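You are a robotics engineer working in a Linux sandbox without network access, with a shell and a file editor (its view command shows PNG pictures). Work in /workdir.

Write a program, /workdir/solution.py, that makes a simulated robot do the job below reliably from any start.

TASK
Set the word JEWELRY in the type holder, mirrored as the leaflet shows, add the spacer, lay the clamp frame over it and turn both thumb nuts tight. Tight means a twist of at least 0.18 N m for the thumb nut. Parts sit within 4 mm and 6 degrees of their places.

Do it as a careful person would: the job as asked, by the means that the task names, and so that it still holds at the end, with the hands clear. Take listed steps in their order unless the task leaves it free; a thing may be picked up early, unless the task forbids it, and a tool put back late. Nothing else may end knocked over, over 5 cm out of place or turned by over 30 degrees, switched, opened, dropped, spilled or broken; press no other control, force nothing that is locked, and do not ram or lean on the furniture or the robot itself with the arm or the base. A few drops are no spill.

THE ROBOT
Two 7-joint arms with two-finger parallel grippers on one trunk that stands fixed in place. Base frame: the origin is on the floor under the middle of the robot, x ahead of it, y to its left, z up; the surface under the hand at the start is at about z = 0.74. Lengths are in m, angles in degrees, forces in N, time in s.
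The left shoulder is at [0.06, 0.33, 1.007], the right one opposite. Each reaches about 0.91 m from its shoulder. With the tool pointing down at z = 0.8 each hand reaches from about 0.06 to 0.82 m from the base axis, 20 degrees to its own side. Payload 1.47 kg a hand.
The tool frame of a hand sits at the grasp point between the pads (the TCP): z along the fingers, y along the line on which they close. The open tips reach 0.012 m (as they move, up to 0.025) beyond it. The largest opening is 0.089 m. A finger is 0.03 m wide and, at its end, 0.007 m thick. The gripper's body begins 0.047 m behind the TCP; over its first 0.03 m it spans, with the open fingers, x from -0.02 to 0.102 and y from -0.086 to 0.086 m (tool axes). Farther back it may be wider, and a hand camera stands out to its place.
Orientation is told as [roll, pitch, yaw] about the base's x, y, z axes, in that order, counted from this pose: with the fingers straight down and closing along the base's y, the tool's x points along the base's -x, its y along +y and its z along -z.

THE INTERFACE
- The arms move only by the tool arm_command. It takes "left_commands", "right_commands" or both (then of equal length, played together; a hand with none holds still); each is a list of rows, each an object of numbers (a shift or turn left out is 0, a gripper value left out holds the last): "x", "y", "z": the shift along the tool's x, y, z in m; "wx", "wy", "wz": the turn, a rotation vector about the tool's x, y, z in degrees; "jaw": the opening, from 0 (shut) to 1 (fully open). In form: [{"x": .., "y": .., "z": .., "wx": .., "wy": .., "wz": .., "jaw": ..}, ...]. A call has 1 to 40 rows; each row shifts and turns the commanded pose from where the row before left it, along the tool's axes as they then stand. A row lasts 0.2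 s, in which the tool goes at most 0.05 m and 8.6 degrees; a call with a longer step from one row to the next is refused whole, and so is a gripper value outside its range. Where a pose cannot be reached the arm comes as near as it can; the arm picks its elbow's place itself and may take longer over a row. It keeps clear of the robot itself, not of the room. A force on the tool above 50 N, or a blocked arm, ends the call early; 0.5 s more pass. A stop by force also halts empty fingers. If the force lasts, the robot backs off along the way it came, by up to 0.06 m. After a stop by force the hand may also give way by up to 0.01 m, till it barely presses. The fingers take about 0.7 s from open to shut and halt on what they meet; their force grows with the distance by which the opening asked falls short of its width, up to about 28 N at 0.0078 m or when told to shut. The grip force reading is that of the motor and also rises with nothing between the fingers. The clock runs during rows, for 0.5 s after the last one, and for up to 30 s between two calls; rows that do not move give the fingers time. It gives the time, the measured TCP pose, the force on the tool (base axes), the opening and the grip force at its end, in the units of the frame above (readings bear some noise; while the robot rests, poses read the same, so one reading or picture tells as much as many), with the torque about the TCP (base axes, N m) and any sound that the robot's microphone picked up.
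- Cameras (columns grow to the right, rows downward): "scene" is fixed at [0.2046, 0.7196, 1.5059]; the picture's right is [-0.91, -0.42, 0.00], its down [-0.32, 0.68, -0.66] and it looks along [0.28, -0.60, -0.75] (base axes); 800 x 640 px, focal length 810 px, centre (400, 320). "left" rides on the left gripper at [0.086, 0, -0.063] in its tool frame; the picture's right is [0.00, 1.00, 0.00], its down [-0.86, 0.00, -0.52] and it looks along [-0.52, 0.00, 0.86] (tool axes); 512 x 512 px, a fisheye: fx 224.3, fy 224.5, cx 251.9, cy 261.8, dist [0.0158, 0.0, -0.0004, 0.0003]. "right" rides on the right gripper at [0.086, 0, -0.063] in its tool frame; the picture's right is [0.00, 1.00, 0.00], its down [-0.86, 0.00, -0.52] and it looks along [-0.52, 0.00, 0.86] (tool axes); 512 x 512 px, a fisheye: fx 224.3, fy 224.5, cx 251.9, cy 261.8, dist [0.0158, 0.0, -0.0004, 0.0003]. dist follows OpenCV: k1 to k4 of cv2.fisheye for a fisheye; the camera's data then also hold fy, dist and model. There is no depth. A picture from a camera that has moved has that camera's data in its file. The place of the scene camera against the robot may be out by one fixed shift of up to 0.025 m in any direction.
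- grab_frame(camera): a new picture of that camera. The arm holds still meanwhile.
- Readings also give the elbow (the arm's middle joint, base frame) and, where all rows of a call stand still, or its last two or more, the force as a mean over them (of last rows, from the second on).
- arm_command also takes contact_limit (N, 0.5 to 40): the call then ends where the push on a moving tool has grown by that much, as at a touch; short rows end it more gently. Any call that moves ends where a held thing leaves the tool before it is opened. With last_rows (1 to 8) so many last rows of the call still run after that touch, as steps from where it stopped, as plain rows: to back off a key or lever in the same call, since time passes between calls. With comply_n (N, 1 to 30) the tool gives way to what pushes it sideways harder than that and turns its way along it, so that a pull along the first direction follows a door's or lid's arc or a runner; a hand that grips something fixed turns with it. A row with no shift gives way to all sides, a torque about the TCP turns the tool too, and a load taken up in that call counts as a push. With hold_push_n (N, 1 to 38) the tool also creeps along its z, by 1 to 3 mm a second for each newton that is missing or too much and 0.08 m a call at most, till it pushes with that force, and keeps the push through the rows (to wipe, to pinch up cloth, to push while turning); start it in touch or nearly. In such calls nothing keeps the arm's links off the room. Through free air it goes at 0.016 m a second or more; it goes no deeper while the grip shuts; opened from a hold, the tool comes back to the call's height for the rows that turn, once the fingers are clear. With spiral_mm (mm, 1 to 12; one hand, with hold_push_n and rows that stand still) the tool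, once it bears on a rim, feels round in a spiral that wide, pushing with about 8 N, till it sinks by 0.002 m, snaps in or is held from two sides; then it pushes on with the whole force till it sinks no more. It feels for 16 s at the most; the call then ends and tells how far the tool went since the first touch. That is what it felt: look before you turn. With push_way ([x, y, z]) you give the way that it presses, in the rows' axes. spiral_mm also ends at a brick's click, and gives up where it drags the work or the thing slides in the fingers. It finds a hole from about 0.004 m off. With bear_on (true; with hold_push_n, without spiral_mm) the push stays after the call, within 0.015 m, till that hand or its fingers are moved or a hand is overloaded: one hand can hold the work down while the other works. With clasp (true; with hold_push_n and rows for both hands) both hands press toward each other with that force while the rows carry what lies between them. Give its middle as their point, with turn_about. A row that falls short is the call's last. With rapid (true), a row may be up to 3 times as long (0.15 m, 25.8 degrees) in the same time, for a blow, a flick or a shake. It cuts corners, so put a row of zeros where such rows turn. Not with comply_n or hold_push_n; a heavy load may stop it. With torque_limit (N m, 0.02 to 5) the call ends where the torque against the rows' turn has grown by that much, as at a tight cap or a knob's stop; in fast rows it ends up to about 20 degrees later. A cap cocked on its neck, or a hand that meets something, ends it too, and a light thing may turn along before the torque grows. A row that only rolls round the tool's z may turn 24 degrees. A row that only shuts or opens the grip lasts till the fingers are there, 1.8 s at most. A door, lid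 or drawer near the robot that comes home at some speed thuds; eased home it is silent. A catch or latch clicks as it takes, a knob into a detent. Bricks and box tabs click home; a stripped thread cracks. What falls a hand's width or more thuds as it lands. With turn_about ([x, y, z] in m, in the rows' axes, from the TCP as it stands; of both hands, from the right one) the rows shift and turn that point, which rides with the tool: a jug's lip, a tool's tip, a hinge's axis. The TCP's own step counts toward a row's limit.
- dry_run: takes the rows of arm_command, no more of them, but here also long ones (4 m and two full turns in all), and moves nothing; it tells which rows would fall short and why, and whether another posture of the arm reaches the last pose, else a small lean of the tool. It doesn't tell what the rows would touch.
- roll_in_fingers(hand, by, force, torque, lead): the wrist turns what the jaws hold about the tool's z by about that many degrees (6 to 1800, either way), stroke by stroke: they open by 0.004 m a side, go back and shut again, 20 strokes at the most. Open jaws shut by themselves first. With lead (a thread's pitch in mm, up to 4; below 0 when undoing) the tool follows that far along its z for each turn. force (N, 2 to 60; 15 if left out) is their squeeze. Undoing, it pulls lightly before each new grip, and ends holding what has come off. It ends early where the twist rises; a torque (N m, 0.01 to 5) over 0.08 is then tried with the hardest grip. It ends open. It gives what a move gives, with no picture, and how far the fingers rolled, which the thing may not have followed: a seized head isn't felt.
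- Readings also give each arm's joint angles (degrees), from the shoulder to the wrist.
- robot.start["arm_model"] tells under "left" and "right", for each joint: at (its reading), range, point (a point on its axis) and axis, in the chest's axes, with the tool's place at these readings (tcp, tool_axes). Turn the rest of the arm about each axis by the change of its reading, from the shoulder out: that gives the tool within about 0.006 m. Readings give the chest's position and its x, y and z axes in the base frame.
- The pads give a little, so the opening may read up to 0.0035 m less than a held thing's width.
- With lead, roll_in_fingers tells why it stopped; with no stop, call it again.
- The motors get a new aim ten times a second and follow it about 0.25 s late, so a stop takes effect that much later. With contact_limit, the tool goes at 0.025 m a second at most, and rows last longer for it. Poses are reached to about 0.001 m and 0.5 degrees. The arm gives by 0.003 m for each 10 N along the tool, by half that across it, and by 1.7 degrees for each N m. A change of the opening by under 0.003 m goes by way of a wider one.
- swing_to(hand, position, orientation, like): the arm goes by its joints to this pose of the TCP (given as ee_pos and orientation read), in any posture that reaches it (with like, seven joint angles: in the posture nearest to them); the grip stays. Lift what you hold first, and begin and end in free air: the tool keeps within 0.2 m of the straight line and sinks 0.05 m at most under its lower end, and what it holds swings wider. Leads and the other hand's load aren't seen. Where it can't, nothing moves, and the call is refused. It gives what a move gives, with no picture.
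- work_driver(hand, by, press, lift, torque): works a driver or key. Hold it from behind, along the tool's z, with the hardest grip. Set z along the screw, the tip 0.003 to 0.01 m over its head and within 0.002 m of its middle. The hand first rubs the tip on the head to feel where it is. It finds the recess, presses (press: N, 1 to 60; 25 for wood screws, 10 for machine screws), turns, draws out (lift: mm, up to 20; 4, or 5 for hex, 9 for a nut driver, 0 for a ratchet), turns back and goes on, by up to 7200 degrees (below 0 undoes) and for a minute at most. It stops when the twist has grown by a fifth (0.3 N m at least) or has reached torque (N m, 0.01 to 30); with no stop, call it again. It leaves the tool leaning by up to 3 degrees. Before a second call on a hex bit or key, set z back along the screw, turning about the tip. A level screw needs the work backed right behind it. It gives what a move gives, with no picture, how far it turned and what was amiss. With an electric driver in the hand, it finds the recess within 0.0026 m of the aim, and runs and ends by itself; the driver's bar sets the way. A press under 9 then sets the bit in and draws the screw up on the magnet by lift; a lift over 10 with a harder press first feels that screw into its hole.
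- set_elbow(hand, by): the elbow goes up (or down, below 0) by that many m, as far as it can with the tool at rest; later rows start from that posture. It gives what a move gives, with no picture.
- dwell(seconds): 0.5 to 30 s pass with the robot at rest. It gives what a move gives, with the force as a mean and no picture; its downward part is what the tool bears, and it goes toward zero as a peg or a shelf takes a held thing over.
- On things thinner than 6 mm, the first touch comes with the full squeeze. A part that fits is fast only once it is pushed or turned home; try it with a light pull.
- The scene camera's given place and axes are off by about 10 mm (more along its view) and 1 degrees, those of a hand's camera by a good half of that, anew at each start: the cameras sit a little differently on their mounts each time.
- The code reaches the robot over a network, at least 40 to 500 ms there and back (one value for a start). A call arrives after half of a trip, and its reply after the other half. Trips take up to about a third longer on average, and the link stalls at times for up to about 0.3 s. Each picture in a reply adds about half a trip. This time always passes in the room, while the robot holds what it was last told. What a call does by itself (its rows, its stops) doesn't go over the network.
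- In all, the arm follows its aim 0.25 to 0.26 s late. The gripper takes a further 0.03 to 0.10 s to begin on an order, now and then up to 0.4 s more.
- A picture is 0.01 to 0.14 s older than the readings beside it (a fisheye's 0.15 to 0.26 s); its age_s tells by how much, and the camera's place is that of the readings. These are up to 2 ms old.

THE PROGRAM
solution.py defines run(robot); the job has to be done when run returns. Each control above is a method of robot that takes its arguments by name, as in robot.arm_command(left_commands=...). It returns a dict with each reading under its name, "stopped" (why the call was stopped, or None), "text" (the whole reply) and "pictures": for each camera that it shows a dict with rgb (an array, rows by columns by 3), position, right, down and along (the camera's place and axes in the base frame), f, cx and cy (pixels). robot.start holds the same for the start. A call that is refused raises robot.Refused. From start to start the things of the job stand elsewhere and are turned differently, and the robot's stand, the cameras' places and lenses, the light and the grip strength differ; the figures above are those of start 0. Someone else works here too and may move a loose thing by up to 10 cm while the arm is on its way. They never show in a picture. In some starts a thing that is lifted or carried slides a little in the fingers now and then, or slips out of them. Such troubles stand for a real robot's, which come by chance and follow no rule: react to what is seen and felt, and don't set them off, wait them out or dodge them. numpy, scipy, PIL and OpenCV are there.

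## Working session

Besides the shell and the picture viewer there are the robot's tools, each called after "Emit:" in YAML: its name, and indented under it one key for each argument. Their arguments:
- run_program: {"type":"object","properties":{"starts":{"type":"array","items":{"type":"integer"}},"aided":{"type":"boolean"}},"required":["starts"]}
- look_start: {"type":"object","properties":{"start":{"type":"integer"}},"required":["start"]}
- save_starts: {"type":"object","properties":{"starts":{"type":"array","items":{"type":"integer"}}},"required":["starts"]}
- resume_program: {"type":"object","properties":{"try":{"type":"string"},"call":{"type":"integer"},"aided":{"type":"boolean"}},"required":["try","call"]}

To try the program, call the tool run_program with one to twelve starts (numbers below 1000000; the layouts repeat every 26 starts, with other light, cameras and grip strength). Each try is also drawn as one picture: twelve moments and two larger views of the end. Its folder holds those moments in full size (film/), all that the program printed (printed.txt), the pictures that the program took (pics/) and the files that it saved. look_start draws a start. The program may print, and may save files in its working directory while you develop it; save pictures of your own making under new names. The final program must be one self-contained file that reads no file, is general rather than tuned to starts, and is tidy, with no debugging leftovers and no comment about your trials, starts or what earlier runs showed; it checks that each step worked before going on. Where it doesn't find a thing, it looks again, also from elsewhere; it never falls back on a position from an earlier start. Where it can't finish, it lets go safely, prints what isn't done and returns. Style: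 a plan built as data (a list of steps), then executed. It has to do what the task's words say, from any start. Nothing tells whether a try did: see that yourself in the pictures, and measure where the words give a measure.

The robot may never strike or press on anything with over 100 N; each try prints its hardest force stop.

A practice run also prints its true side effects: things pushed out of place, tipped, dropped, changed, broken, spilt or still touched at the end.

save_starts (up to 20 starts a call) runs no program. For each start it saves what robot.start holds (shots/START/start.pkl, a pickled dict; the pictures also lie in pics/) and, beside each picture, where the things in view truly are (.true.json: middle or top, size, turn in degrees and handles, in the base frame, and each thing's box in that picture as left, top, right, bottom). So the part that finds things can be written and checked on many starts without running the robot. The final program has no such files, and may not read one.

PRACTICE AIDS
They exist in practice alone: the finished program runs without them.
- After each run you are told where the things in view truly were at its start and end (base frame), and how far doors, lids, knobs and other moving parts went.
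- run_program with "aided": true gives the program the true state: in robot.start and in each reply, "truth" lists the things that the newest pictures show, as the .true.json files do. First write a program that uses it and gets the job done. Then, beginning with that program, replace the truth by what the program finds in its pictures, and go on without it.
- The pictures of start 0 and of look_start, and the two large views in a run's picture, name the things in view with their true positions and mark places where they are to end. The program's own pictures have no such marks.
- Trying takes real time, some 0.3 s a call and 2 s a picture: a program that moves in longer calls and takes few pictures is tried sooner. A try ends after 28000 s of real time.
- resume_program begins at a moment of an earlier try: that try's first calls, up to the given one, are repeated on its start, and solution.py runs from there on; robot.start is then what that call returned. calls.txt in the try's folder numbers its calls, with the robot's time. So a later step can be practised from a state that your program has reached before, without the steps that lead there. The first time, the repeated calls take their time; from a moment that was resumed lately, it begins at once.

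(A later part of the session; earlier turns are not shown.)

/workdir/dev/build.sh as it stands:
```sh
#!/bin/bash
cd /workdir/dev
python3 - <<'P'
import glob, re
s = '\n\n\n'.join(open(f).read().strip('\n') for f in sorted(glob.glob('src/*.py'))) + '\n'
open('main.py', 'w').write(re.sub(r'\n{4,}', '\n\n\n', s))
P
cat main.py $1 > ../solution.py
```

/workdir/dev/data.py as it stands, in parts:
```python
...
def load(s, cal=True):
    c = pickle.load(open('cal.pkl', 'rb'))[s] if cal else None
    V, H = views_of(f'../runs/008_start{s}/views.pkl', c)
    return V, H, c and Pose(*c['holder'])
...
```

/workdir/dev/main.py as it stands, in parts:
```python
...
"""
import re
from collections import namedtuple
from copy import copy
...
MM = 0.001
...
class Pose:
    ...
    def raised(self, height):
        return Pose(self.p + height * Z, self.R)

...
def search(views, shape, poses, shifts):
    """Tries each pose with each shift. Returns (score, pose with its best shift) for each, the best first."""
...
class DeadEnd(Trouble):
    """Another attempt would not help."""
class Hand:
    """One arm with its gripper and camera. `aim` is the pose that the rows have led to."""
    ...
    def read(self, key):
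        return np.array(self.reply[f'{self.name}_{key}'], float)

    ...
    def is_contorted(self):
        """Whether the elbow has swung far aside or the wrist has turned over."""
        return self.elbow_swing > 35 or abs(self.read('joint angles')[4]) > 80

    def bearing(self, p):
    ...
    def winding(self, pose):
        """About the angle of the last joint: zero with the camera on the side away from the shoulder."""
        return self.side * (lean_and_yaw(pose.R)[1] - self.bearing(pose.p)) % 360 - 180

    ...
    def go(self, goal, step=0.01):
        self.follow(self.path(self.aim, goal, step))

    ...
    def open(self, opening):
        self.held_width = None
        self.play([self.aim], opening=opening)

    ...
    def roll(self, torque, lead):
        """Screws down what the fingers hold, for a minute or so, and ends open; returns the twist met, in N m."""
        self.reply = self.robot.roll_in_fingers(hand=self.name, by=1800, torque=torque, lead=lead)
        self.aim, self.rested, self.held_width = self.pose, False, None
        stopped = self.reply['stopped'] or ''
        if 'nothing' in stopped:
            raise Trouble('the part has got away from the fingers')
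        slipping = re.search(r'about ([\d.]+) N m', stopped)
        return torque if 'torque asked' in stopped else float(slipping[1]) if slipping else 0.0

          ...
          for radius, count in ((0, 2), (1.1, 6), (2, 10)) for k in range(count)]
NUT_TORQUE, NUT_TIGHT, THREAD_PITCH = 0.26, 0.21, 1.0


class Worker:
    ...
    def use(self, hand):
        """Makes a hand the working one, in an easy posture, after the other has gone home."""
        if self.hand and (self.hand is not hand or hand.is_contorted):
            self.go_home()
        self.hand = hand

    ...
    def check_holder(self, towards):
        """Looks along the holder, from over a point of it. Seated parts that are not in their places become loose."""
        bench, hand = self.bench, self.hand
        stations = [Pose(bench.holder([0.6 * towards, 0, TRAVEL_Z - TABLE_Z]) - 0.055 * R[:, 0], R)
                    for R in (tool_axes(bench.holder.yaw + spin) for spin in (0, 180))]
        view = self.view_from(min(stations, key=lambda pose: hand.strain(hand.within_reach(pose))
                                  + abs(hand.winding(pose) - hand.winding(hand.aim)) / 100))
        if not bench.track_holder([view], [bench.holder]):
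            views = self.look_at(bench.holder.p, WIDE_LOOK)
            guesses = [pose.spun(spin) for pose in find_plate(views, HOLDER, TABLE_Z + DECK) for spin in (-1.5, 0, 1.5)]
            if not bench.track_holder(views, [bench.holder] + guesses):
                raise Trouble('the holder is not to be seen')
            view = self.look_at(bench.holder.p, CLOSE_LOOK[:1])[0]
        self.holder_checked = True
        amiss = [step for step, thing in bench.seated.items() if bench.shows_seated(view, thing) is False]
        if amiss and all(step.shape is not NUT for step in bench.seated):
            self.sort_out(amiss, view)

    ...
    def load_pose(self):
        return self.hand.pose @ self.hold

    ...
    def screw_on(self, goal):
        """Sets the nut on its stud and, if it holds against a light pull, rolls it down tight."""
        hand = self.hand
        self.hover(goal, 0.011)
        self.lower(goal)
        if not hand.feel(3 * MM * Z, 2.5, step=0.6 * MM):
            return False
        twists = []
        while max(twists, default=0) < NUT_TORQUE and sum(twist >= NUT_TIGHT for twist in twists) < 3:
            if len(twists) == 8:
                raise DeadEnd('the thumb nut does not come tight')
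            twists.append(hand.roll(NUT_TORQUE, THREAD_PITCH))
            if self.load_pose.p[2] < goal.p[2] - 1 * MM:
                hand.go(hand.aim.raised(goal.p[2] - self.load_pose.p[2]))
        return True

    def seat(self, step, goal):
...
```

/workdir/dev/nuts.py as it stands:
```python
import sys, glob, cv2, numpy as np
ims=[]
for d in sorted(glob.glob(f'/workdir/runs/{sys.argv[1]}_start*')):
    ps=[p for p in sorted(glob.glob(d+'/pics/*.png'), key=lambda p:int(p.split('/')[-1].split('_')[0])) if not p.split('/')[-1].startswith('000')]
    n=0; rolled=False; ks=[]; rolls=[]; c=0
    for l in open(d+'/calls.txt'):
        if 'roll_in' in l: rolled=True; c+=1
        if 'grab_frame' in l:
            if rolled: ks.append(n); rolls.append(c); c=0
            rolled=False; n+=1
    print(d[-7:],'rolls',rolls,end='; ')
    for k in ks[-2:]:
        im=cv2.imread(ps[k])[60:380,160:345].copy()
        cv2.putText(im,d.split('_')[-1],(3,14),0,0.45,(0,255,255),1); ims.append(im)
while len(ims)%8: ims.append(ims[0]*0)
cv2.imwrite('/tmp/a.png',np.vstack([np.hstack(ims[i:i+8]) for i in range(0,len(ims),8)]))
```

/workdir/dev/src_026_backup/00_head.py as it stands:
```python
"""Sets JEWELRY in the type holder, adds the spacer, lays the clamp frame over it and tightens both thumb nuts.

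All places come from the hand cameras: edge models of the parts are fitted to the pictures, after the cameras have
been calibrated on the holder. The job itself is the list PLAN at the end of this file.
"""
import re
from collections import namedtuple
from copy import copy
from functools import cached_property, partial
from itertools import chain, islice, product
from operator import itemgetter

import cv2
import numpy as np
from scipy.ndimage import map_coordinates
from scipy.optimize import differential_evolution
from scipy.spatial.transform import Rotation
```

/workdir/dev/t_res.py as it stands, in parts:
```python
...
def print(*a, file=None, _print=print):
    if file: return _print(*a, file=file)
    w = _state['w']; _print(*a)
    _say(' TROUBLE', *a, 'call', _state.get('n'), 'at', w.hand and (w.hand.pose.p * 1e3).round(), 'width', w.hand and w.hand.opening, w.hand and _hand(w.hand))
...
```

Emit:
resume_program:
  try: "027_start58"
  call: 662

```text
start 58: the program ran to its end; ended at 1477 s after 31 calls; force stops 0; side effects: none; picture: runs/030_start58/film.png
truly, at the start (base frame, m): letter j type middle [0.631, 0.265, 0.76], turned -114.0 degrees; letter e type middle [0.711, 0.107, 0.752], turned -104.0 degrees; letter w type middle [0.491, 0.303, 0.752], turned -114.0 degrees; letter e type middle [0.649, -0.105, 0.752], turned 15.0 degrees; letter l type middle [0.592, 0.376, 0.747], turned 44.0 degrees; letter r type middle [0.574, 0.403, 0.752], turned -7.0 degrees; letter y type middle [0.565, 0.021, 0.752], turned 98.0 degrees; spacer middle [0.769, -0.08, 0.75], turned 82.0 degrees; clamp frame middle [0.623, -0.243, 0.756], turned 30.0 degrees; thumb nut middle [0.471, 0.087, 0.747], turned 156.0 degrees; thumb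 nut middle [0.72, -0.085, 0.747], turned 69.0 degrees; letter f type middle [0.604, 0.23, 0.76], turned -88.0 degrees; type holder middle [0.634, 0.05, 0.759], turned -90.0 degrees; type board middle [0.664, 0.28, 0.744], turned -90.0 degrees; frame rest middle [0.623, -0.243, 0.746], turned -60.0 degrees
truly, at the end (base frame, m): letter j type middle [0.634, -0.008, 0.766], turned -90.0 degrees; letter e type middle [0.634, 0.043, 0.766], turned -90.0 degrees; letter w type middle [0.634, 0.024, 0.766], turned -90.0 degrees; letter e type middle [0.634, 0.005, 0.766], turned -90.0 degrees; letter l type middle [0.634, 0.058, 0.766], turned -90.0 degrees; letter r type middle [0.634, 0.073, 0.766], turned -90.0 degrees; letter y type middle [0.634, 0.09, 0.766], turned -90.0 degrees; spacer middle [0.634, 0.106, 0.764], turned 90.0 degrees; clamp frame middle [0.634, 0.051, 0.766], turned 90.0 degrees; thumb nut middle [0.633, 0.149, 0.777], turned -59.0 degrees; thumb nut middle [0.633, -0.049, 0.777], turned -69.0 degrees; letter f type middle [0.604, 0.23, 0.76], turned -88.0 degrees; type holder middle [0.633, 0.05, 0.759], turned -90.0 degrees; type board middle [0.664, 0.28, 0.744], turned -90.0 degrees; letter p type middle [0.724, 0.28, 0.76], turned -89.0 degrees; ring pad middle [0.604, -0.465, 0.749], turned -95.0 degrees
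roll 0.0
 rolled [633.5 148.5 802.3] w40.6 [-0.2 -0.7 -0.5] [0.04 0.01 0.05] [  37.  -164.2] 
 shut [633.4 149.2 802.3] w26.4 [-1.  -0.2  0.2] [-0.05  0.03 -0.01] [  93.8 -175.3] 
 turned [633.4 149.2 802.3] w26.4 [-1.6 -0.1  0. ] [-0.01  0.05 -0.03] [  93.8 -175.3] 
roll 0.0
 rolled [634.5 148.9 798.8] w40.4 [ 1.4 -1.4  0.1] [ 0.    0.   -0.01] [  50.7 -168.3] 
 shut [634.5 147.9 798.9] w26.9 [ 1.5 -2.   0. ] [-0.03 -0.01 -0.06] [  90.8 -175.6] 
 turned [634.5 147.9 798.9] w26.9 [ 0.7 -2.3 -0.3] [-0.13  0.06 -0.01] [  90.8 -175.6] 
roll 0.0
 rolled [633.7 149.1 798.4] w40.0 [-0.1 -0.3 -0.7] [-0.01  0.    0.02] [  39.4 -123.6] 
 shut [633.9 149.3 798.4] w27.0 [ 0.8 -1.3 -0.8] [ 0.06 -0.01 -0.03] [ 3.2 46.1] 
 turned [633.5 149.  798.5] w26.5 [-0.2 -1.  -0.2] [-0.01  0.01  0.09] [ 17.1 -21.7] 
 shut [633.9 149.3 798.4] w26.6 [ 2.5 -2.5 -0.2] [-0.08 -0.03 -0.02] [ 4.4 46.9] 
 turned [633.8 148.5 798.5] w26.3 [ 0.3 -2.4 -0.8] [-0.1   0.05  0.11] [ 18.3 -21. ] 
 shut [633.5 149.5 798.7] w26.9 [ 0.  -1.2  0.8] [-0.01 -0.01 -0.02] [ 3.5 46.7] 
 turned [633.  149.7 798.6] w26.2 [-0.7 -0.6 -1.1] [ 0.06 -0.04  0.12] [ 17.4 -21.3] 
 shut [633.9 149.8 798.7] w26.9 [-0.1  0.4  1. ] [ 0.07 -0.02 -0.02] [ 2.7 46.2] 
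 turned [633.2 149.1 798.4] w26.4 [-2.3 -1.1 -0.1] [-0.05  0.06  0.1 ] [ 18.3 -20.5] 
 shut [633.8 149.7 798. ] w26.7 [0.4 0.3 0.1] [ 0.05  0.06 -0.06] [ 3.9 46.2] 
 turned [633.9 148.7 798. ] w26.6 [-0.8 -2.8  0. ] [-0.07  0.03  0.13] [ 17.8 -21.5]
```

```bash
cd /workdir/dev; ./build.sh; cmp main.py ../solution.py && echo clean
```

```text
clean
```

```bash
cd /workdir/dev
cat > ../solution.py <<'E'
def run(robot):
    def roll(torque, **k):
        r = robot.roll_in_fingers(hand='left', by=1800, torque=torque, lead=1.0, **k)
        t = [(t['yaw'], t['centre'][2]) for t in robot.grab_frame(camera='left')['truth'] if t['name'] == 'thumb nut' and t['centre'][1] > 0.1]
        print(torque, round(r['time']), (r.get('stopped') or '')[-34:], r['left_ee_pos'], r.get('fingers rolled'), r.get('strokes'), t)
        return r['stopped']
    roll(0.26)
    for torque in (0.1, 0.14, 0.18, 0.2, 0.22, 0.24, 0.26):
        for k in range(3 if torque == 0.1 else 2):
            if roll(torque):
                break
E
```

```text
(no output)
```

Emit:
resume_program:
  try: "027_start58"
  call: 662
  aided: true

```text
start 58: the program ran to its end; ended at 1629 s after 20 calls; force stops 0; side effects: none; picture: runs/031_start58/film.png
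truly, at the start (base frame, m): letter j type middle [0.631, 0.265, 0.76], turned -114.0 degrees; letter e type middle [0.711, 0.107, 0.752], turned -104.0 degrees; letter w type middle [0.491, 0.303, 0.752], turned -114.0 degrees; letter e type middle [0.649, -0.105, 0.752], turned 15.0 degrees; letter l type middle [0.592, 0.376, 0.747], turned 44.0 degrees; letter r type middle [0.574, 0.403, 0.752], turned -7.0 degrees; letter y type middle [0.565, 0.021, 0.752], turned 98.0 degrees; spacer middle [0.769, -0.08, 0.75], turned 82.0 degrees; clamp frame middle [0.623, -0.243, 0.756], turned 30.0 degrees; thumb nut middle [0.471, 0.087, 0.747], turned 156.0 degrees; thumb nut middle [0.72, -0.085, 0.747], turned 69.0 degrees; letter f type middle [0.604, 0.23, 0.76], turned -88.0 degrees; type holder middle [0.634, 0.05, 0.759], turned -90.0 degrees; type board middle [0.664, 0.28, 0.744], turned -90.0 degrees; frame rest middle [0.623, -0.243, 0.746], turned -60.0 degrees
truly, at the end (base frame, m): letter j type middle [0.634, -0.008, 0.766], turned -90.0 degrees; letter e type middle [0.634, 0.043, 0.766], turned -90.0 degrees; letter w type middle [0.634, 0.024, 0.766], turned -90.0 degrees; letter e type middle [0.634, 0.005, 0.766], turned -90.0 degrees; letter l type middle [0.634, 0.057, 0.766], turned -90.0 degrees; letter r type middle [0.634, 0.073, 0.766], turned -90.0 degrees; letter y type middle [0.634, 0.09, 0.766], turned -90.0 degrees; spacer middle [0.634, 0.105, 0.764], turned 90.0 degrees; clamp frame middle [0.634, 0.05, 0.766], turned 90.0 degrees; thumb nut middle [0.633, 0.149, 0.777], turned -55.0 degrees; letter f type middle [0.604, 0.23, 0.76], turned -88.0 degrees; type holder middle [0.633, 0.05, 0.759], turned -90.0 degrees; type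 board middle [0.664, 0.28, 0.744], turned -90.0 degrees; letter p type middle [0.724, 0.28, 0.76], turned -89.0 degrees; ring pad middle [0.604, -0.465, 0.749], turned -95.0 degrees; ring box middle [0.614, -0.38, 0.757], turned -104.0 degrees
0.26 1281  [0.6335, 0.1485, 0.8023] 1100.0 7 [(-65.0, 0.78)]
0.1 1355 wrist rose to the torque asked for [0.634, 0.1481, 0.8004] 905.0 8 [(80.0, 0.777)]
0.14 1371 wrist rose to the torque asked for [0.6341, 0.1483, 0.8] 27.0 2 [(33.0, 0.777)]
0.18 1384 wrist rose to the torque asked for [0.6339, 0.1479, 0.8] 17.0 2 [(5.0, 0.777)]
0.2 1396 wrist rose to the torque asked for [0.6337, 0.1478, 0.8] 1.0 2 [(-8.0, 0.777)]
0.22 1408 wrist rose to the torque asked for [0.6334, 0.1473, 0.7996] 2.0 2 [(-21.0, 0.777)]
0.24 1477  [0.6337, 0.1484, 0.7996] 465.0 8 [(-53.0, 0.777)]
0.24 1491 wrist rose to the torque asked for [0.6335, 0.1481, 0.7996] 30.0 2 [(-53.0, 0.777)]
0.26 1557  [0.6325, 0.1492, 0.8009] 820.0 8 [(-59.0, 0.777)]
0.26 1629  [0.6326, 0.1481, 0.8011] 651.0 8 [(-55.0, 0.777)]
```

```bash
cd /workdir/dev; ./build.sh; cmp main.py ../solution.py && echo clean
```

```text
clean
```

```bash
cd /workdir/dev
grep -h " rolled 0.26" ../runs/0{13,14,19,21,23,24,26}*/log.txt | sed 's/.*J\[//; s/\]//' | awk '{printf "(%s,%s) ", $3, $7}'; echo; grep -h " rolled 0.0" ../runs/026*/log.txt | sed 's/.*J\[//; s/\]//' | awk '{printf "(%s,%s) ", $3, $7}'; echo; cat > wj.py <<'E'
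from rl import *
d=[]
for p in glob.glob('/workdir/runs/026_*/views.pkl'):
    for l in pickle.load(open(p,'rb')):
        h=Hand(types.SimpleNamespace(start=l['last']), l['hand']); d.append((h.winding(h.pose)-h.read('joint angles')[6], h.elbow_swing))
d=np.array(d); print(len(d), np.percentile(np.abs(d[:,0]),[50,90,99,100]), np.percentile(d[:,1],[50,90,99,100]))
E
python3 wj.py
```

```text
(17,-45) (7,28) (8,20) (36,-126) (-9,94) (5,28) (-10,42) (-2,70) (-24,106) (11,11) (-4,48) (16,-15) (0,42) (6,-8) (-18,113) (4,45) (8,7) (14,-34) (21,-44) (17,-26) (-13,106) (10,-12) (-13,109) (9,-20) (-16,114) (8,28) (12,-30) (13,-22) (19,-45) (12,11) (2,36) (4,40) (9,18) (30,-97) (12,-10) (4,30) (12,-8) (10,-15) (-23,110) (4,43) (-23,101) (5,40) (-8,33) (6,35) (6,0) (20,-67) (-4,17) (11,13) 
(-33,176) (-32,175) (-17,158) (-18,158) (33,-157) (34,-156) (46,-163) (42,-164) (23,-70) (37,-160) (40,-160) (-21,162) (-20,163) (-30,170) (-27,172) (-20,161) (-20,161) (-26,172) (-24,174) (48,-176) (48,-176) (-31,172) (-27,175) (-16,158) (-16,158) (-29,174) (-27,176) (42,-171) (42,-170) (-46,176) (-45,175) (-22,162) (-44,175) (-45,175) (-22,162) (-20,163) (-22,172) (-36,176) (-25,167) (-23,169) (-32,176) (-33,175) (30,-146) (-37,176) (-38,176) (-22,168) (-21,168) 
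1015 [ 4.03 12.07 18.66 53.11] [ 12.4   30.96  45.67 147.7 ]
```

```bash
cd /workdir/dev; python3 - <<'E'
def sub(p,old,new):
    s=open(p).read(); assert s.count(old)==1,(p,old); open(p,'w').write(s.replace(old,new))
sub('src/00_head.py',"import re\n","")
sub('src/40_hand.py','''        """Whether the elbow has swung far aside or the wrist has turned over."""
        return self.elbow_swing > 35 or abs(self.read('joint angles')[4]) > 80
''','''        """Whether the elbow has swung far aside, or the wrist has turned over or is wound past its usual range."""
        wrist, _, last = self.read('joint angles')[4:]
        return self.elbow_swing > 35 or abs(wrist) > 80 or abs(last - self.winding(self.pose)) > 90
''')
sub('src/40_hand.py','''        """Screws down what the fingers hold, for a minute or so, and ends open; returns the twist met, in N m."""''',
 '''        """Screws down what the fingers hold, for a minute or so, and ends open; tells whether the torque was met."""''')
sub('src/40_hand.py','''        slipping = re.search(r'about ([\\d.]+) N m', stopped)
        return torque if 'torque asked' in stopped else float(slipping[1]) if slipping else 0.0
''','''        return 'torque asked' in stopped
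''')
sub('src/50_work.py',"NUT_TORQUE, NUT_TIGHT, THREAD_PITCH = 0.26, 0.21, 1.0\n","NUT_TORQUES, THREAD_PITCH = [0.26] * 4 + [0.22] * 3 + [0.19] * 3, 1.0\n")
sub('src/50_work.py','''        """Sets the nut on its stud and, if it holds against a light pull, rolls it down tight."""
''','''        """Sets the nut on its stud and, if it holds against a light pull, rolls it down tight.

        The later rolls ask for less, though still for more than the job does, in case the fingers slip before.
        """
''')
sub('src/50_work.py','''        twists = []
        while max(twists, default=0) < NUT_TORQUE and sum(twist >= NUT_TIGHT for twist in twists) < 3:
            if len(twists) == 8:
                raise DeadEnd('the thumb nut does not come tight')
            twists.append(hand.roll(NUT_TORQUE, THREAD_PITCH))
            if self.load_pose.p[2] < goal.p[2] - 1 * MM:
                hand.go(hand.aim.raised(goal.p[2] - self.load_pose.p[2]))
        return True
''','''        for torque in NUT_TORQUES:
            if hand.roll(torque, THREAD_PITCH):
                return True
            if self.load_pose.p[2] < goal.p[2] - 1 * MM:
                hand.go(hand.aim.raised(goal.p[2] - self.load_pose.p[2]))
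        raise DeadEnd('the thumb nut does not come tight')
''')
sub('src/50_work.py','''        bench, hand = self.bench, self.hand
        stations = [''','''        bench, hand = self.bench, self.hand
        self.use(hand)
        stations = [''')
E
./build.sh; awk 'length>120' ../solution.py | wc -l; grep -n "\bre\.\|NUT_TI\|NUT_TORQUE\b" ../solution.py; python3 -c "import main"; cp -r src src_032_backup; cmp main.py ../solution.py && echo clean
```

```text
0
clean
```

Emit:
run_program:
  starts: [63,64,65,66,67,68,69,70,71,72,73,84]

```text
start 63: the program ran to its end; ended at 918 s after 405 calls; force stops 0; side effects: none; picture: runs/032_start63/film.png
truly, at the start (base frame, m): letter j type middle [0.698, 0.052, 0.752], turned -129.0 degrees; letter e type middle [0.605, 0.037, 0.752], turned 175.0 degrees; letter w type middle [0.713, 0.179, 0.753], turned 147.0 degrees; letter e type middle [0.34, 0.198, 0.753], turned -81.0 degrees; letter l type middle [0.405, -0.051, 0.752], turned -165.0 degrees; letter r type middle [0.484, 0.319, 0.752], turned -124.0 degrees; letter y type middle [0.634, 0.325, 0.752], turned -48.0 degrees; spacer middle [0.704, -0.02, 0.75], turned -82.0 degrees; clamp frame middle [0.483, -0.279, 0.756], turned 11.0 degrees; thumb nut middle [0.63, -0.189, 0.747], turned -157.0 degrees; thumb nut middle [0.402, -0.103, 0.747], turned 1.0 degrees; frame rest middle [0.483, -0.279, 0.746], turned -79.0 degrees; letter f type middle [0.504, 0.13, 0.76], turned -88.0 degrees; type holder middle [0.534, -0.05, 0.759], turned -90.0 degrees; type board middle [0.564, 0.18, 0.744], turned -90.0 degrees; letter p type middle [0.624, 0.18, 0.76], turned -89.0 degrees
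truly, at the end (base frame, m): letter j type middle [0.533, -0.108, 0.766], turned -90.0 degrees; letter e type middle [0.533, -0.057, 0.766], turned -90.0 degrees; letter w type middle [0.534, -0.076, 0.766], turned -90.0 degrees; letter e type middle [0.534, -0.095, 0.766], turned -90.0 degrees; letter l type middle [0.534, -0.042, 0.766], turned -90.0 degrees; letter r type middle [0.533, -0.027, 0.766], turned -90.0 degrees; letter y type middle [0.533, -0.01, 0.766], turned -90.0 degrees; spacer middle [0.533, 0.006, 0.764], turned 90.0 degrees; clamp frame middle [0.534, -0.049, 0.766], turned 90.0 degrees; thumb nut middle [0.533, 0.049, 0.777], turned -45.0 degrees; thumb nut middle [0.534, -0.149, 0.777], turned 2.0 degrees; ring box middle [0.514, -0.48, 0.757], turned -104.0 degrees; ring pad middle [0.504, -0.565, 0.749], turned -95.0 degrees; earring box middle [0.631, -0.475, 0.765], turned 97.0 degrees; frame rest middle [0.483, -0.279, 0.746], turned -79.0 degrees; ring box middle [0.509, -0.65, 0.757], turned -84.0 degrees

start 64: the program ran to its end; ended at 1007 s after 433 calls; force stops 0; side effects: none; picture: runs/032_start64/film.png
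truly, at the start (base frame, m): letter j type middle [0.551, 0.341, 0.752], turned 177.0 degrees; letter e type middle [0.4, 0.055, 0.752], turned 119.0 degrees; letter w type middle [0.657, 0.031, 0.753], turned -113.0 degrees; letter e type middle [0.759, 0.098, 0.752], turned 24.0 degrees; letter l type middle [0.779, 0.293, 0.752], turned 51.0 degrees; letter r type middle [0.568, 0.197, 0.76], turned 22.0 degrees; letter y type middle [0.707, 0.189, 0.752], turned 80.0 degrees; spacer middle [0.625, -0.36, 0.75], turned -114.0 degrees; clamp frame middle [0.508, -0.244, 0.756], turned 7.0 degrees; thumb nut middle [0.454, -0.025, 0.747], turned 94.0 degrees; thumb nut middle [0.764, 0.043, 0.747], turned 83.0 degrees; frame rest middle [0.508, -0.244, 0.746], turned -83.0 degrees; type holder middle [0.584, 0.0, 0.759], turned -90.0 degrees; letter f type middle [0.489, 0.184, 0.76], turned -91.0 degrees; type board middle [0.551, 0.23, 0.744], turned -93.0 degrees; letter p type middle [0.611, 0.227, 0.76], turned -92.0 degrees
truly, at the end (base frame, m): letter j type middle [0.584, -0.058, 0.766], turned -90.0 degrees; letter e type middle [0.584, -0.044, 0.766], turned -90.0 degrees; letter w type middle [0.584, -0.025, 0.766], turned -90.0 degrees; letter e type middle [0.584, -0.006, 0.766], turned -90.0 degrees; letter l type middle [0.584, 0.008, 0.766], turned -90.0 degrees; letter r type middle [0.584, 0.023, 0.766], turned -90.0 degrees; letter y type middle [0.584, 0.04, 0.766], turned -90.0 degrees; spacer middle [0.584, 0.056, 0.764], turned -90.0 degrees; clamp frame middle [0.584, 0.0, 0.766], turned 90.0 degrees; thumb nut middle [0.584, -0.099, 0.777], turned -27.0 degrees; thumb nut middle [0.584, 0.099, 0.777], turned -19.0 degrees; ring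 box middle [0.564, -0.43, 0.757], turned -104.0 degrees; ring pad middle [0.554, -0.515, 0.749], turned -95.0 degrees; ring box middle [0.559, -0.6, 0.757], turned -84.0 degrees; frame rest middle [0.508, -0.244, 0.746], turned -83.0 degrees; earring box middle [0.681, -0.425, 0.765], turned 97.0 degrees

start 65: the program ran to its end; ended at 1174 s after 444 calls; force stops 0; side effects: none; picture: runs/032_start65/film.png
truly, at the start (base frame, m): letter j type middle [0.71, -0.061, 0.752], turned -88.0 degrees; letter e type middle [0.677, 0.014, 0.752], turned 160.0 degrees; letter w type middle [0.758, 0.032, 0.753], turned -144.0 degrees; letter e type middle [0.436, 0.02, 0.753], turned -5.0 degrees; letter l type middle [0.678, 0.108, 0.752], turned -81.0 degrees; letter r type middle [0.355, 0.201, 0.752], turned 154.0 degrees; letter y type middle [0.586, 0.413, 0.752], turned 116.0 degrees; spacer middle [0.75, -0.307, 0.75], turned -176.0 degrees; clamp frame middle [0.652, -0.178, 0.756], turned 1.0 degrees; thumb nut middle [0.503, -0.055, 0.747], turned -23.0 degrees; thumb nut middle [0.747, 0.127, 0.747], turned 110.0 degrees; letter f type middle [0.554, 0.23, 0.76], turned -88.0 degrees; frame rest middle [0.652, -0.178, 0.746], turned -89.0 degrees; type holder middle [0.584, 0.05, 0.759], turned -90.0 degrees; ring box middle [0.564, -0.38, 0.757], turned -104.0 degrees; type board middle [0.614, 0.28, 0.744], turned -90.0 degrees
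truly, at the end (base frame, m): letter j type middle [0.584, -0.009, 0.766], turned -90.0 degrees; letter e type middle [0.584, 0.043, 0.766], turned -90.0 degrees; letter w type middle [0.584, 0.024, 0.766], turned -90.0 degrees; letter e type middle [0.584, 0.005, 0.766], turned -90.0 degrees; letter l type middle [0.584, 0.057, 0.766], turned -90.0 degrees; letter r type middle [0.584, 0.072, 0.766], turned -90.0 degrees; letter y type middle [0.584, 0.089, 0.766], turned -90.0 degrees; spacer middle [0.584, 0.106, 0.764], turned -90.0 degrees; clamp frame middle [0.584, 0.05, 0.766], turned 90.0 degrees; thumb nut middle [0.584, -0.05, 0.777], turned -19.0 degrees; thumb nut middle [0.584, 0.148, 0.777], turned 150.0 degrees; ring pad middle [0.554, -0.465, 0.749], turned -95.0 degrees; ring box middle [0.564, -0.38, 0.757], turned -104.0 degrees; ring box middle [0.559, -0.55, 0.757], turned -84.0 degrees; earring pad middle [0.669, -0.46, 0.748], turned -86.0 degrees; letter f type middle [0.554, 0.23, 0.76], turned -88.0 degrees

start 66: the program ran to its end; ended at 1002 s after 406 calls; force stops 0; side effects: none; picture: runs/032_start66/film.png
truly, at the start (base frame, m): letter j type middle [0.739, 0.32, 0.752], turned 155.0 degrees; letter e type middle [0.48, 0.029, 0.752], turned 124.0 degrees; letter w type middle [0.758, 0.227, 0.753], turned -114.0 degrees; letter e type middle [0.764, 0.122, 0.752], turned -7.0 degrees; letter l type middle [0.694, -0.016, 0.752], turned 11.0 degrees; letter r type middle [0.36, 0.21, 0.752], turned -15.0 degrees; letter y type middle [0.62, 0.195, 0.76], turned -97.0 degrees; spacer middle [0.437, -0.121, 0.75], turned 144.0 degrees; clamp frame middle [0.705, -0.264, 0.756], turned 6.0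 degrees; thumb nut middle [0.624, -0.156, 0.747], turned -162.0 degrees; thumb nut middle [0.707, 0.033, 0.747], turned -175.0 degrees; type holder middle [0.584, 0.0, 0.759], turned -90.0 degrees; letter f type middle [0.552, 0.18, 0.76], turned -90.0 degrees; type board middle [0.614, 0.228, 0.744], turned -92.0 degrees; frame rest middle [0.705, -0.264, 0.746], turned -84.0 degrees; ring box middle [0.564, -0.43, 0.757], turned -104.0 degrees
truly, at the end (base frame, m): letter j type middle [0.584, -0.058, 0.766], turned -90.0 degrees; letter e type middle [0.584, -0.045, 0.766], turned -90.0 degrees; letter w type middle [0.584, -0.026, 0.766], turned -90.0 degrees; letter e type middle [0.584, -0.007, 0.766], turned -90.0 degrees; letter l type middle [0.584, 0.008, 0.766], turned -90.0 degrees; letter r type middle [0.584, 0.023, 0.766], turned -90.0 degrees; letter y type middle [0.584, 0.04, 0.766], turned -90.0 degrees; spacer middle [0.584, 0.056, 0.764], turned -90.0 degrees; clamp frame middle [0.584, 0.001, 0.766], turned 90.0 degrees; thumb nut middle [0.584, 0.099, 0.777], turned -104.0 degrees; thumb nut middle [0.584, -0.099, 0.777], turned 35.0 degrees; ring box middle [0.564, -0.43, 0.757], turned -104.0 degrees; ring pad middle [0.554, -0.515, 0.749], turned -95.0 degrees; ring box middle [0.559, -0.6, 0.757], turned -84.0 degrees; earring box middle [0.681, -0.425, 0.765], turned 97.0 degrees; earring pad middle [0.669, -0.51, 0.748], turned -86.0 degrees

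start 67: the program ran to its end; ended at 941 s after 386 calls; force stops 0; side effects: none; picture: runs/032_start67/film.png
truly, at the start (base frame, m): letter j type middle [0.731, 0.093, 0.752], turned 4.0 degrees; letter e type middle [0.418, 0.074, 0.752], turned 169.0 degrees; letter w type middle [0.662, 0.057, 0.753], turned -49.0 degrees; letter e type middle [0.659, 0.007, 0.753], turned -90.0 degrees; letter l type middle [0.444, -0.053, 0.752], turned 116.0 degrees; letter r type middle [0.438, 0.21, 0.752], turned 177.0 degrees; letter y type middle [0.347, 0.056, 0.752], turned 95.0 degrees; spacer middle [0.524, -0.16, 0.75], turned -139.0 degrees; clamp frame middle [0.629, -0.247, 0.756], turned -10.0 degrees; thumb nut middle [0.51, -0.343, 0.747], turned -22.0 degrees; thumb nut middle [0.727, 0.202, 0.747], turned 132.0 degrees; letter f type middle [0.504, 0.18, 0.76], turned -88.0 degrees; type board middle [0.564, 0.23, 0.744], turned -90.0 degrees; letter p type middle [0.624, 0.23, 0.76], turned -89.0 degrees; type holder middle [0.534, 0.0, 0.759], turned -90.0 degrees; frame rest middle [0.629, -0.247, 0.746], turned -100.0 degrees
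truly, at the end (base frame, m): letter j type middle [0.535, -0.058, 0.766], turned -90.0 degrees; letter e type middle [0.535, -0.007, 0.766], turned -90.0 degrees; letter w type middle [0.535, -0.026, 0.766], turned -90.0 degrees; letter e type middle [0.535, -0.045, 0.766], turned -90.0 degrees; letter l type middle [0.534, 0.008, 0.766], turned -90.0 degrees; letter r type middle [0.535, 0.023, 0.766], turned -90.0 degrees; letter y type middle [0.534, 0.04, 0.766], turned -90.0 degrees; spacer middle [0.534, 0.056, 0.764], turned -90.0 degrees; clamp frame middle [0.535, 0.0, 0.766], turned 90.0 degrees; thumb nut middle [0.534, 0.099, 0.777], turned 148.0 degrees; thumb nut middle [0.534, -0.099, 0.777], turned -49.0 degrees; ring box middle [0.514, -0.43, 0.757], turned -104.0 degrees; ring pad middle [0.504, -0.515, 0.749], turned -95.0 degrees; ring box middle [0.509, -0.6, 0.757], turned -84.0 degrees; earring box middle [0.631, -0.425, 0.765], turned 97.0 degrees; earring pad middle [0.619, -0.51, 0.748], turned -86.0 degrees

start 68: the program ran to its end; ended at 920 s after 367 calls; force stops 0; side effects: none; picture: runs/032_start68/film.png
truly, at the start (base frame, m): letter j type middle [0.541, 0.329, 0.752], turned -142.0 degrees; letter e type middle [0.754, 0.333, 0.752], turned 103.0 degrees; letter w type middle [0.465, 0.029, 0.753], turned -162.0 degrees; letter e type middle [0.403, 0.139, 0.753], turned -82.0 degrees; letter l type middle [0.69, -0.18, 0.752], turned -1.0 degrees; letter r type middle [0.435, 0.098, 0.752], turned -139.0 degrees; letter y type middle [0.665, -0.028, 0.752], turned 6.0 degrees; spacer middle [0.502, -0.086, 0.75], turned -116.0 degrees; clamp frame middle [0.675, -0.289, 0.756], turned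 20.0 degrees; thumb nut middle [0.673, -0.084, 0.747], turned -84.0 degrees; thumb nut middle [0.722, -0.093, 0.747], turned -116.0 degrees; letter f type middle [0.554, 0.18, 0.76], turned -88.0 degrees; type board middle [0.614, 0.23, 0.744], turned -90.0 degrees; type holder middle [0.584, 0.0, 0.759], turned -90.0 degrees; letter p type middle [0.674, 0.23, 0.76], turned -89.0 degrees; frame rest middle [0.675, -0.289, 0.746], turned -70.0 degrees
truly, at the end (base frame, m): letter j type middle [0.584, -0.058, 0.766], turned -90.0 degrees; letter e type middle [0.584, -0.007, 0.766], turned -90.0 degrees; letter w type middle [0.584, -0.026, 0.766], turned -90.0 degrees; letter e type middle [0.584, -0.045, 0.766], turned -90.0 degrees; letter l type middle [0.584, 0.008, 0.766], turned -90.0 degrees; letter r type middle [0.584, 0.023, 0.766], turned -90.0 degrees; letter y type middle [0.584, 0.04, 0.766], turned -90.0 degrees; spacer middle [0.585, 0.056, 0.764], turned -90.0 degrees; clamp frame middle [0.585, 0.001, 0.766], turned 90.0 degrees; thumb nut middle [0.584, 0.099, 0.777], turned -75.0 degrees; thumb nut middle [0.584, -0.099, 0.777], turned 119.0 degrees; ring box middle [0.564, -0.43, 0.757], turned -104.0 degrees; ring pad middle [0.554, -0.515, 0.749], turned -95.0 degrees; ring box middle [0.559, -0.6, 0.757], turned -84.0 degrees; earring box middle [0.681, -0.425, 0.765], turned 97.0 degrees; earring pad middle [0.669, -0.51, 0.748], turned -86.0 degrees

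start 69: the program ran to its end; ended at 1023 s after 432 calls; force stops 0; side effects: none; picture: runs/032_start69/film.png
truly, at the start (base frame, m): letter j type middle [0.774, 0.376, 0.752], turned -54.0 degrees; letter e type middle [0.703, 0.409, 0.752], turned 17.0 degrees; letter w type middle [0.619, 0.138, 0.753], turned 46.0 degrees; letter e type middle [0.491, 0.331, 0.76], turned -7.0 degrees; letter l type middle [0.413, 0.079, 0.752], turned -140.0 degrees; letter r type middle [0.408, 0.321, 0.752], turned 76.0 degrees; letter y type middle [0.603, 0.23, 0.757], turned 149.0 degrees; spacer middle [0.674, 0.131, 0.75], turned -91.0 degrees; clamp frame middle [0.552, -0.164, 0.756], turned -5.0 degrees; thumb nut middle [0.608, 0.025, 0.747], turned -121.0 degrees; thumb nut middle [0.632, -0.034, 0.747], turned -81.0 degrees; letter f type middle [0.508, 0.264, 0.76], turned -86.0 degrees; frame rest middle [0.552, -0.164, 0.746], turned -95.0 degrees; type board middle [0.566, 0.317, 0.744], turned -88.0 degrees; letter p type middle [0.626, 0.319, 0.76], turned -87.0 degrees; type holder middle [0.534, 0.1, 0.759], turned -90.0 degrees
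truly, at the end (base frame, m): letter j type middle [0.534, 0.042, 0.766], turned -90.0 degrees; letter e type middle [0.534, 0.093, 0.766], turned -90.0 degrees; letter w type middle [0.534, 0.074, 0.766], turned -90.0 degrees; letter e type middle [0.534, 0.055, 0.766], turned -90.0 degrees; letter l type middle [0.533, 0.107, 0.766], turned -90.0 degrees; letter r type middle [0.534, 0.122, 0.766], turned -90.0 degrees; letter y type middle [0.534, 0.139, 0.766], turned -90.0 degrees; spacer middle [0.533, 0.155, 0.764], turned -90.0 degrees; clamp frame middle [0.534, 0.099, 0.766], turned 90.0 degrees; thumb nut middle [0.533, 0.199, 0.777], turned -111.0 degrees; ring box middle [0.509, -0.5, 0.757], turned -84.0 degrees; ring pad middle [0.504, -0.415, 0.749], turned -95.0 degrees; ring box middle [0.514, -0.33, 0.757], turned -104.0 degrees; letter f type middle [0.508, 0.264, 0.76], turned -86.0 degrees; earring box middle [0.624, -0.495, 0.754], turned -95.0 degrees; earring pad middle [0.619, -0.41, 0.748], turned -86.0 degrees
Trying again: the part has slipped out of the fingers.
Trying again: the part has slipped out of the fingers.

start 70: the program ran to its end; ended at 930 s after 395 calls; force stops 0; side effects: none; picture: runs/032_start70/film.png
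truly, at the start (base frame, m): letter j type middle [0.47, 0.214, 0.752], turned -26.0 degrees; letter e type middle [0.749, 0.242, 0.752], turned 179.0 degrees; letter w type middle [0.512, 0.26, 0.756], turned 171.0 degrees; letter e type middle [0.676, 0.265, 0.76], turned -16.0 degrees; letter l type middle [0.68, 0.065, 0.752], turned 92.0 degrees; letter r type middle [0.732, 0.052, 0.752], turned -154.0 degrees; letter y type middle [0.748, 0.192, 0.752], turned 22.0 degrees; spacer middle [0.504, -0.038, 0.75], turned -141.0 degrees; clamp frame middle [0.657, -0.2, 0.756], turned 0.0 degrees; thumb nut middle [0.669, -0.272, 0.747], turned -17.0 degrees; thumb nut middle [0.706, -0.056, 0.747], turned -27.0 degrees; frame rest middle [0.657, -0.2, 0.746], turned -90.0 degrees; letter f type middle [0.557, 0.257, 0.76], turned -86.0 degrees; ring box middle [0.564, -0.38, 0.757], turned -104.0 degrees; type holder middle [0.584, 0.05, 0.759], turned -90.0 degrees; type board middle [0.616, 0.309, 0.744], turned -88.0 degrees
truly, at the end (base frame, m): letter j type middle [0.584, -0.008, 0.766], turned -90.0 degrees; letter e type middle [0.584, 0.043, 0.766], turned -90.0 degrees; letter w type middle [0.584, 0.024, 0.766], turned -90.0 degrees; letter e type middle [0.584, 0.005, 0.766], turned -90.0 degrees; letter l type middle [0.584, 0.057, 0.766], turned -90.0 degrees; letter r type middle [0.584, 0.073, 0.766], turned -90.0 degrees; letter y type middle [0.584, 0.09, 0.766], turned -90.0 degrees; spacer middle [0.584, 0.105, 0.764], turned -90.0 degrees; clamp frame middle [0.585, 0.05, 0.766], turned 90.0 degrees; thumb nut middle [0.584, 0.149, 0.777], turned 25.0 degrees; thumb nut middle [0.584, -0.049, 0.777], turned -175.0 degrees; ring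 pad middle [0.554, -0.465, 0.749], turned -95.0 degrees; ring box middle [0.564, -0.38, 0.757], turned -104.0 degrees; ring box middle [0.559, -0.55, 0.757], turned -84.0 degrees; letter f type middle [0.557, 0.257, 0.76], turned -86.0 degrees; type board middle [0.616, 0.309, 0.744], turned -88.0 degrees

start 71: the program ran to its end; ended at 911 s after 409 calls; force stops 0; side effects: none; picture: runs/032_start71/film.png
truly, at the start (base frame, m): letter j type middle [0.749, 0.15, 0.752], turned -117.0 degrees; letter e type middle [0.48, 0.203, 0.752], turned -106.0 degrees; letter w type middle [0.624, 0.421, 0.753], turned -71.0 degrees; letter e type middle [0.774, 0.352, 0.752], turned -142.0 degrees; letter l type middle [0.386, 0.096, 0.752], turned 117.0 degrees; letter r type middle [0.754, 0.267, 0.752], turned -162.0 degrees; letter y type middle [0.681, 0.34, 0.76], turned 45.0 degrees; spacer middle [0.671, -0.273, 0.75], turned -70.0 degrees; clamp frame middle [0.594, -0.175, 0.756], turned -5.0 degrees; thumb nut middle [0.437, 0.009, 0.747], turned -177.0 degrees; thumb nut middle [0.493, -0.026, 0.747], turned 23.0 degrees; frame rest middle [0.594, -0.175, 0.746], turned -95.0 degrees; type holder middle [0.584, 0.05, 0.759], turned -90.0 degrees; letter f type middle [0.554, 0.23, 0.76], turned -88.0 degrees; type board middle [0.614, 0.28, 0.744], turned -90.0 degrees; letter p type middle [0.674, 0.28, 0.76], turned -89.0 degrees
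truly, at the end (base frame, m): letter j type middle [0.584, -0.008, 0.766], turned -90.0 degrees; letter e type middle [0.584, 0.005, 0.766], turned -90.0 degrees; letter w type middle [0.584, 0.024, 0.766], turned -90.0 degrees; letter e type middle [0.584, 0.043, 0.766], turned -90.0 degrees; letter l type middle [0.584, 0.057, 0.766], turned -90.0 degrees; letter r type middle [0.584, 0.073, 0.766], turned -90.0 degrees; letter y type middle [0.584, 0.09, 0.766], turned -90.0 degrees; spacer middle [0.584, 0.105, 0.764], turned 90.0 degrees; clamp frame middle [0.584, 0.05, 0.766], turned 90.0 degrees; thumb nut middle [0.584, 0.149, 0.777], turned -4.0 degrees; ring pad middle [0.554, -0.465, 0.749], turned -95.0 degrees; ring box middle [0.564, -0.38, 0.757], turned -104.0 degrees; ring box middle [0.559, -0.55, 0.757], turned -84.0 degrees; earring pad middle [0.669, -0.46, 0.748], turned -86.0 degrees; letter f type middle [0.554, 0.23, 0.76], turned -88.0 degrees; earring box middle [0.681, -0.375, 0.765], turned 97.0 degrees

start 72: the program ran to its end; ended at 1157 s after 433 calls; force stops 0; side effects: none; picture: runs/032_start72/film.png
truly, at the start (base frame, m): letter j type middle [0.673, 0.277, 0.746], turned 3.0 degrees; letter e type middle [0.608, 0.095, 0.752], turned -40.0 degrees; letter w type middle [0.702, 0.176, 0.753], turned -147.0 degrees; letter e type middle [0.378, -0.004, 0.752], turned 16.0 degrees; letter l type middle [0.444, 0.099, 0.752], turned -165.0 degrees; letter r type middle [0.639, 0.005, 0.752], turned 91.0 degrees; letter y type middle [0.299, 0.223, 0.752], turned 37.0 degrees; spacer middle [0.681, -0.224, 0.75], turned 85.0 degrees; clamp frame middle [0.483, -0.263, 0.756], turned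 3.0 degrees; thumb nut middle [0.687, -0.001, 0.747], turned -104.0 degrees; thumb nut middle [0.632, -0.074, 0.747], turned -163.0 degrees; type holder middle [0.534, 0.0, 0.759], turned -90.0 degrees; frame rest middle [0.483, -0.263, 0.746], turned -87.0 degrees; letter f type middle [0.504, 0.18, 0.76], turned -88.0 degrees; type board middle [0.564, 0.23, 0.744], turned -90.0 degrees; ring box middle [0.514, -0.43, 0.757], turned -104.0 degrees
truly, at the end (base frame, m): letter j type middle [0.534, -0.058, 0.766], turned -90.0 degrees; letter e type middle [0.534, -0.045, 0.766], turned -90.0 degrees; letter w type middle [0.534, -0.026, 0.766], turned -90.0 degrees; letter e type middle [0.534, -0.007, 0.766], turned -90.0 degrees; letter l type middle [0.534, 0.007, 0.766], turned -90.0 degrees; letter r type middle [0.534, 0.022, 0.766], turned -90.0 degrees; letter y type middle [0.534, 0.04, 0.766], turned -90.0 degrees; spacer middle [0.534, 0.055, 0.764], turned 90.0 degrees; clamp frame middle [0.535, 0.0, 0.766], turned 90.0 degrees; thumb nut middle [0.534, -0.099, 0.777], turned 12.0 degrees; thumb nut middle [0.534, 0.099, 0.777], turned 1.0 degrees; ring box middle [0.514, -0.43, 0.757], turned -104.0 degrees; ring pad middle [0.504, -0.515, 0.749], turned -95.0 degrees; ring box middle [0.509, -0.6, 0.757], turned -84.0 degrees; earring box middle [0.631, -0.425, 0.765], turned 97.0 degrees; earring pad middle [0.619, -0.51, 0.748], turned -86.0 degrees
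Trying again: the thumb nut is no longer where it was.

start 73: the program ran to its end; ended at 927 s after 372 calls; force stops 0; side effects: none; picture: runs/032_start73/film.png
truly, at the start (base frame, m): letter j type middle [0.536, 0.276, 0.76], turned -48.0 degrees; letter e type middle [0.34, 0.083, 0.752], turned -57.0 degrees; letter w type middle [0.604, 0.351, 0.753], turned 6.0 degrees; letter e type middle [0.688, 0.069, 0.752], turned 0.0 degrees; letter l type middle [0.451, 0.005, 0.752], turned 112.0 degrees; letter r type middle [0.47, 0.358, 0.752], turned 1.0 degrees; letter y type middle [0.613, 0.029, 0.752], turned -31.0 degrees; spacer middle [0.622, -0.08, 0.75], turned -179.0 degrees; clamp frame middle [0.471, -0.265, 0.756], turned -23.0 degrees; thumb nut middle [0.645, -0.023, 0.747], turned 148.0 degrees; thumb nut middle [0.696, -0.077, 0.747], turned -5.0 degrees; letter f type middle [0.504, 0.18, 0.76], turned -88.0 degrees; type board middle [0.564, 0.23, 0.744], turned -90.0 degrees; letter p type middle [0.624, 0.23, 0.76], turned -89.0 degrees; frame rest middle [0.471, -0.265, 0.746], turned -113.0 degrees; type holder middle [0.534, 0.0, 0.759], turned -90.0 degrees
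truly, at the end (base frame, m): letter j type middle [0.534, -0.058, 0.766], turned -90.0 degrees; letter e type middle [0.535, -0.007, 0.766], turned -90.0 degrees; letter w type middle [0.535, -0.026, 0.766], turned -90.0 degrees; letter e type middle [0.535, -0.045, 0.766], turned -90.0 degrees; letter l type middle [0.534, 0.007, 0.766], turned -90.0 degrees; letter r type middle [0.534, 0.022, 0.766], turned -90.0 degrees; letter y type middle [0.534, 0.04, 0.766], turned -90.0 degrees; spacer middle [0.534, 0.055, 0.764], turned -90.0 degrees; thumb nut middle [0.534, 0.099, 0.777], turned -86.0 degrees; thumb nut middle [0.534, -0.099, 0.777], turned 111.0 degrees; ring box middle [0.514, -0.43, 0.757], turned -104.0 degrees; ring pad middle [0.504, -0.515, 0.749], turned -95.0 degrees; ring box middle [0.509, -0.6, 0.757], turned -84.0 degrees; earring box middle [0.631, -0.425, 0.765], turned 97.0 degrees; earring pad middle [0.619, -0.51, 0.748], turned -86.0 degrees; frame rest middle [0.471, -0.265, 0.746], turned -113.0 degrees

start 84: the program ran to its end; ended at 1016 s after 460 calls; force stops 0; side effects: none; picture: runs/032_start84/film.png
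truly, at the start (base frame, m): letter j type middle [0.631, 0.265, 0.76], turned -114.0 degrees; letter e type middle [0.711, 0.107, 0.752], turned -104.0 degrees; letter w type middle [0.491, 0.303, 0.752], turned -114.0 degrees; letter e type middle [0.649, -0.105, 0.752], turned 15.0 degrees; letter l type middle [0.592, 0.376, 0.747], turned 44.0 degrees; letter r type middle [0.574, 0.403, 0.752], turned -7.0 degrees; letter y type middle [0.565, 0.021, 0.752], turned 98.0 degrees; spacer middle [0.769, -0.08, 0.75], turned 82.0 degrees; clamp frame middle [0.623, -0.243, 0.756], turned 30.0 degrees; thumb nut middle [0.471, 0.088, 0.747], turned 157.0 degrees; thumb nut middle [0.72, -0.085, 0.747], turned 69.0 degrees; letter f type middle [0.604, 0.23, 0.76], turned -88.0 degrees; type holder middle [0.634, 0.05, 0.759], turned -90.0 degrees; frame rest middle [0.623, -0.243, 0.746], turned -60.0 degrees; type board middle [0.664, 0.28, 0.744], turned -90.0 degrees; letter p type middle [0.724, 0.28, 0.76], turned -89.0 degrees
truly, at the end (base frame, m): letter j type middle [0.634, -0.008, 0.766], turned -90.0 degrees; letter e type middle [0.634, 0.006, 0.766], turned -90.0 degrees; letter w type middle [0.634, 0.025, 0.766], turned -90.0 degrees; letter e type middle [0.634, 0.044, 0.766], turned -90.0 degrees; letter l type middle [0.634, 0.058, 0.766], turned -90.0 degrees; letter r type middle [0.634, 0.073, 0.766], turned -90.0 degrees; letter y type middle [0.634, 0.09, 0.766], turned -90.0 degrees; spacer middle [0.634, 0.106, 0.764], turned 90.0 degrees; clamp frame middle [0.634, 0.05, 0.766], turned 90.0 degrees; thumb nut middle [0.633, 0.149, 0.777], turned -70.0 degrees; ring pad middle [0.604, -0.465, 0.749], turned -95.0 degrees; ring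 box middle [0.614, -0.38, 0.757], turned -104.0 degrees; ring box middle [0.609, -0.55, 0.757], turned -84.0 degrees; letter f type middle [0.604, 0.23, 0.76], turned -88.0 degrees; earring pad middle [0.719, -0.46, 0.748], turned -86.0 degrees; frame rest middle [0.623, -0.243, 0.746], turned -60.0 degrees
```

```bash
cd /workdir/dev; cmp main.py ../solution.py && cmp ../solution.py ../runs/032_start63/solution.py && echo "solution.py = tried version"; python3 nuts.py 032
```

```text
solution.py = tried version
start63 rolls [3, 3]; start64 rolls [3, 3]; start65 rolls [3, 4]; start66 rolls [3, 3]; start67 rolls [3, 3]; start68 rolls [3, 4]; start69 rolls [3, 4]; start70 rolls [3, 4]; start71 rolls [3, 3]; start72 rolls [3, 3]; start73 rolls [3, 3]; start84 rolls [3, 3]; 
```

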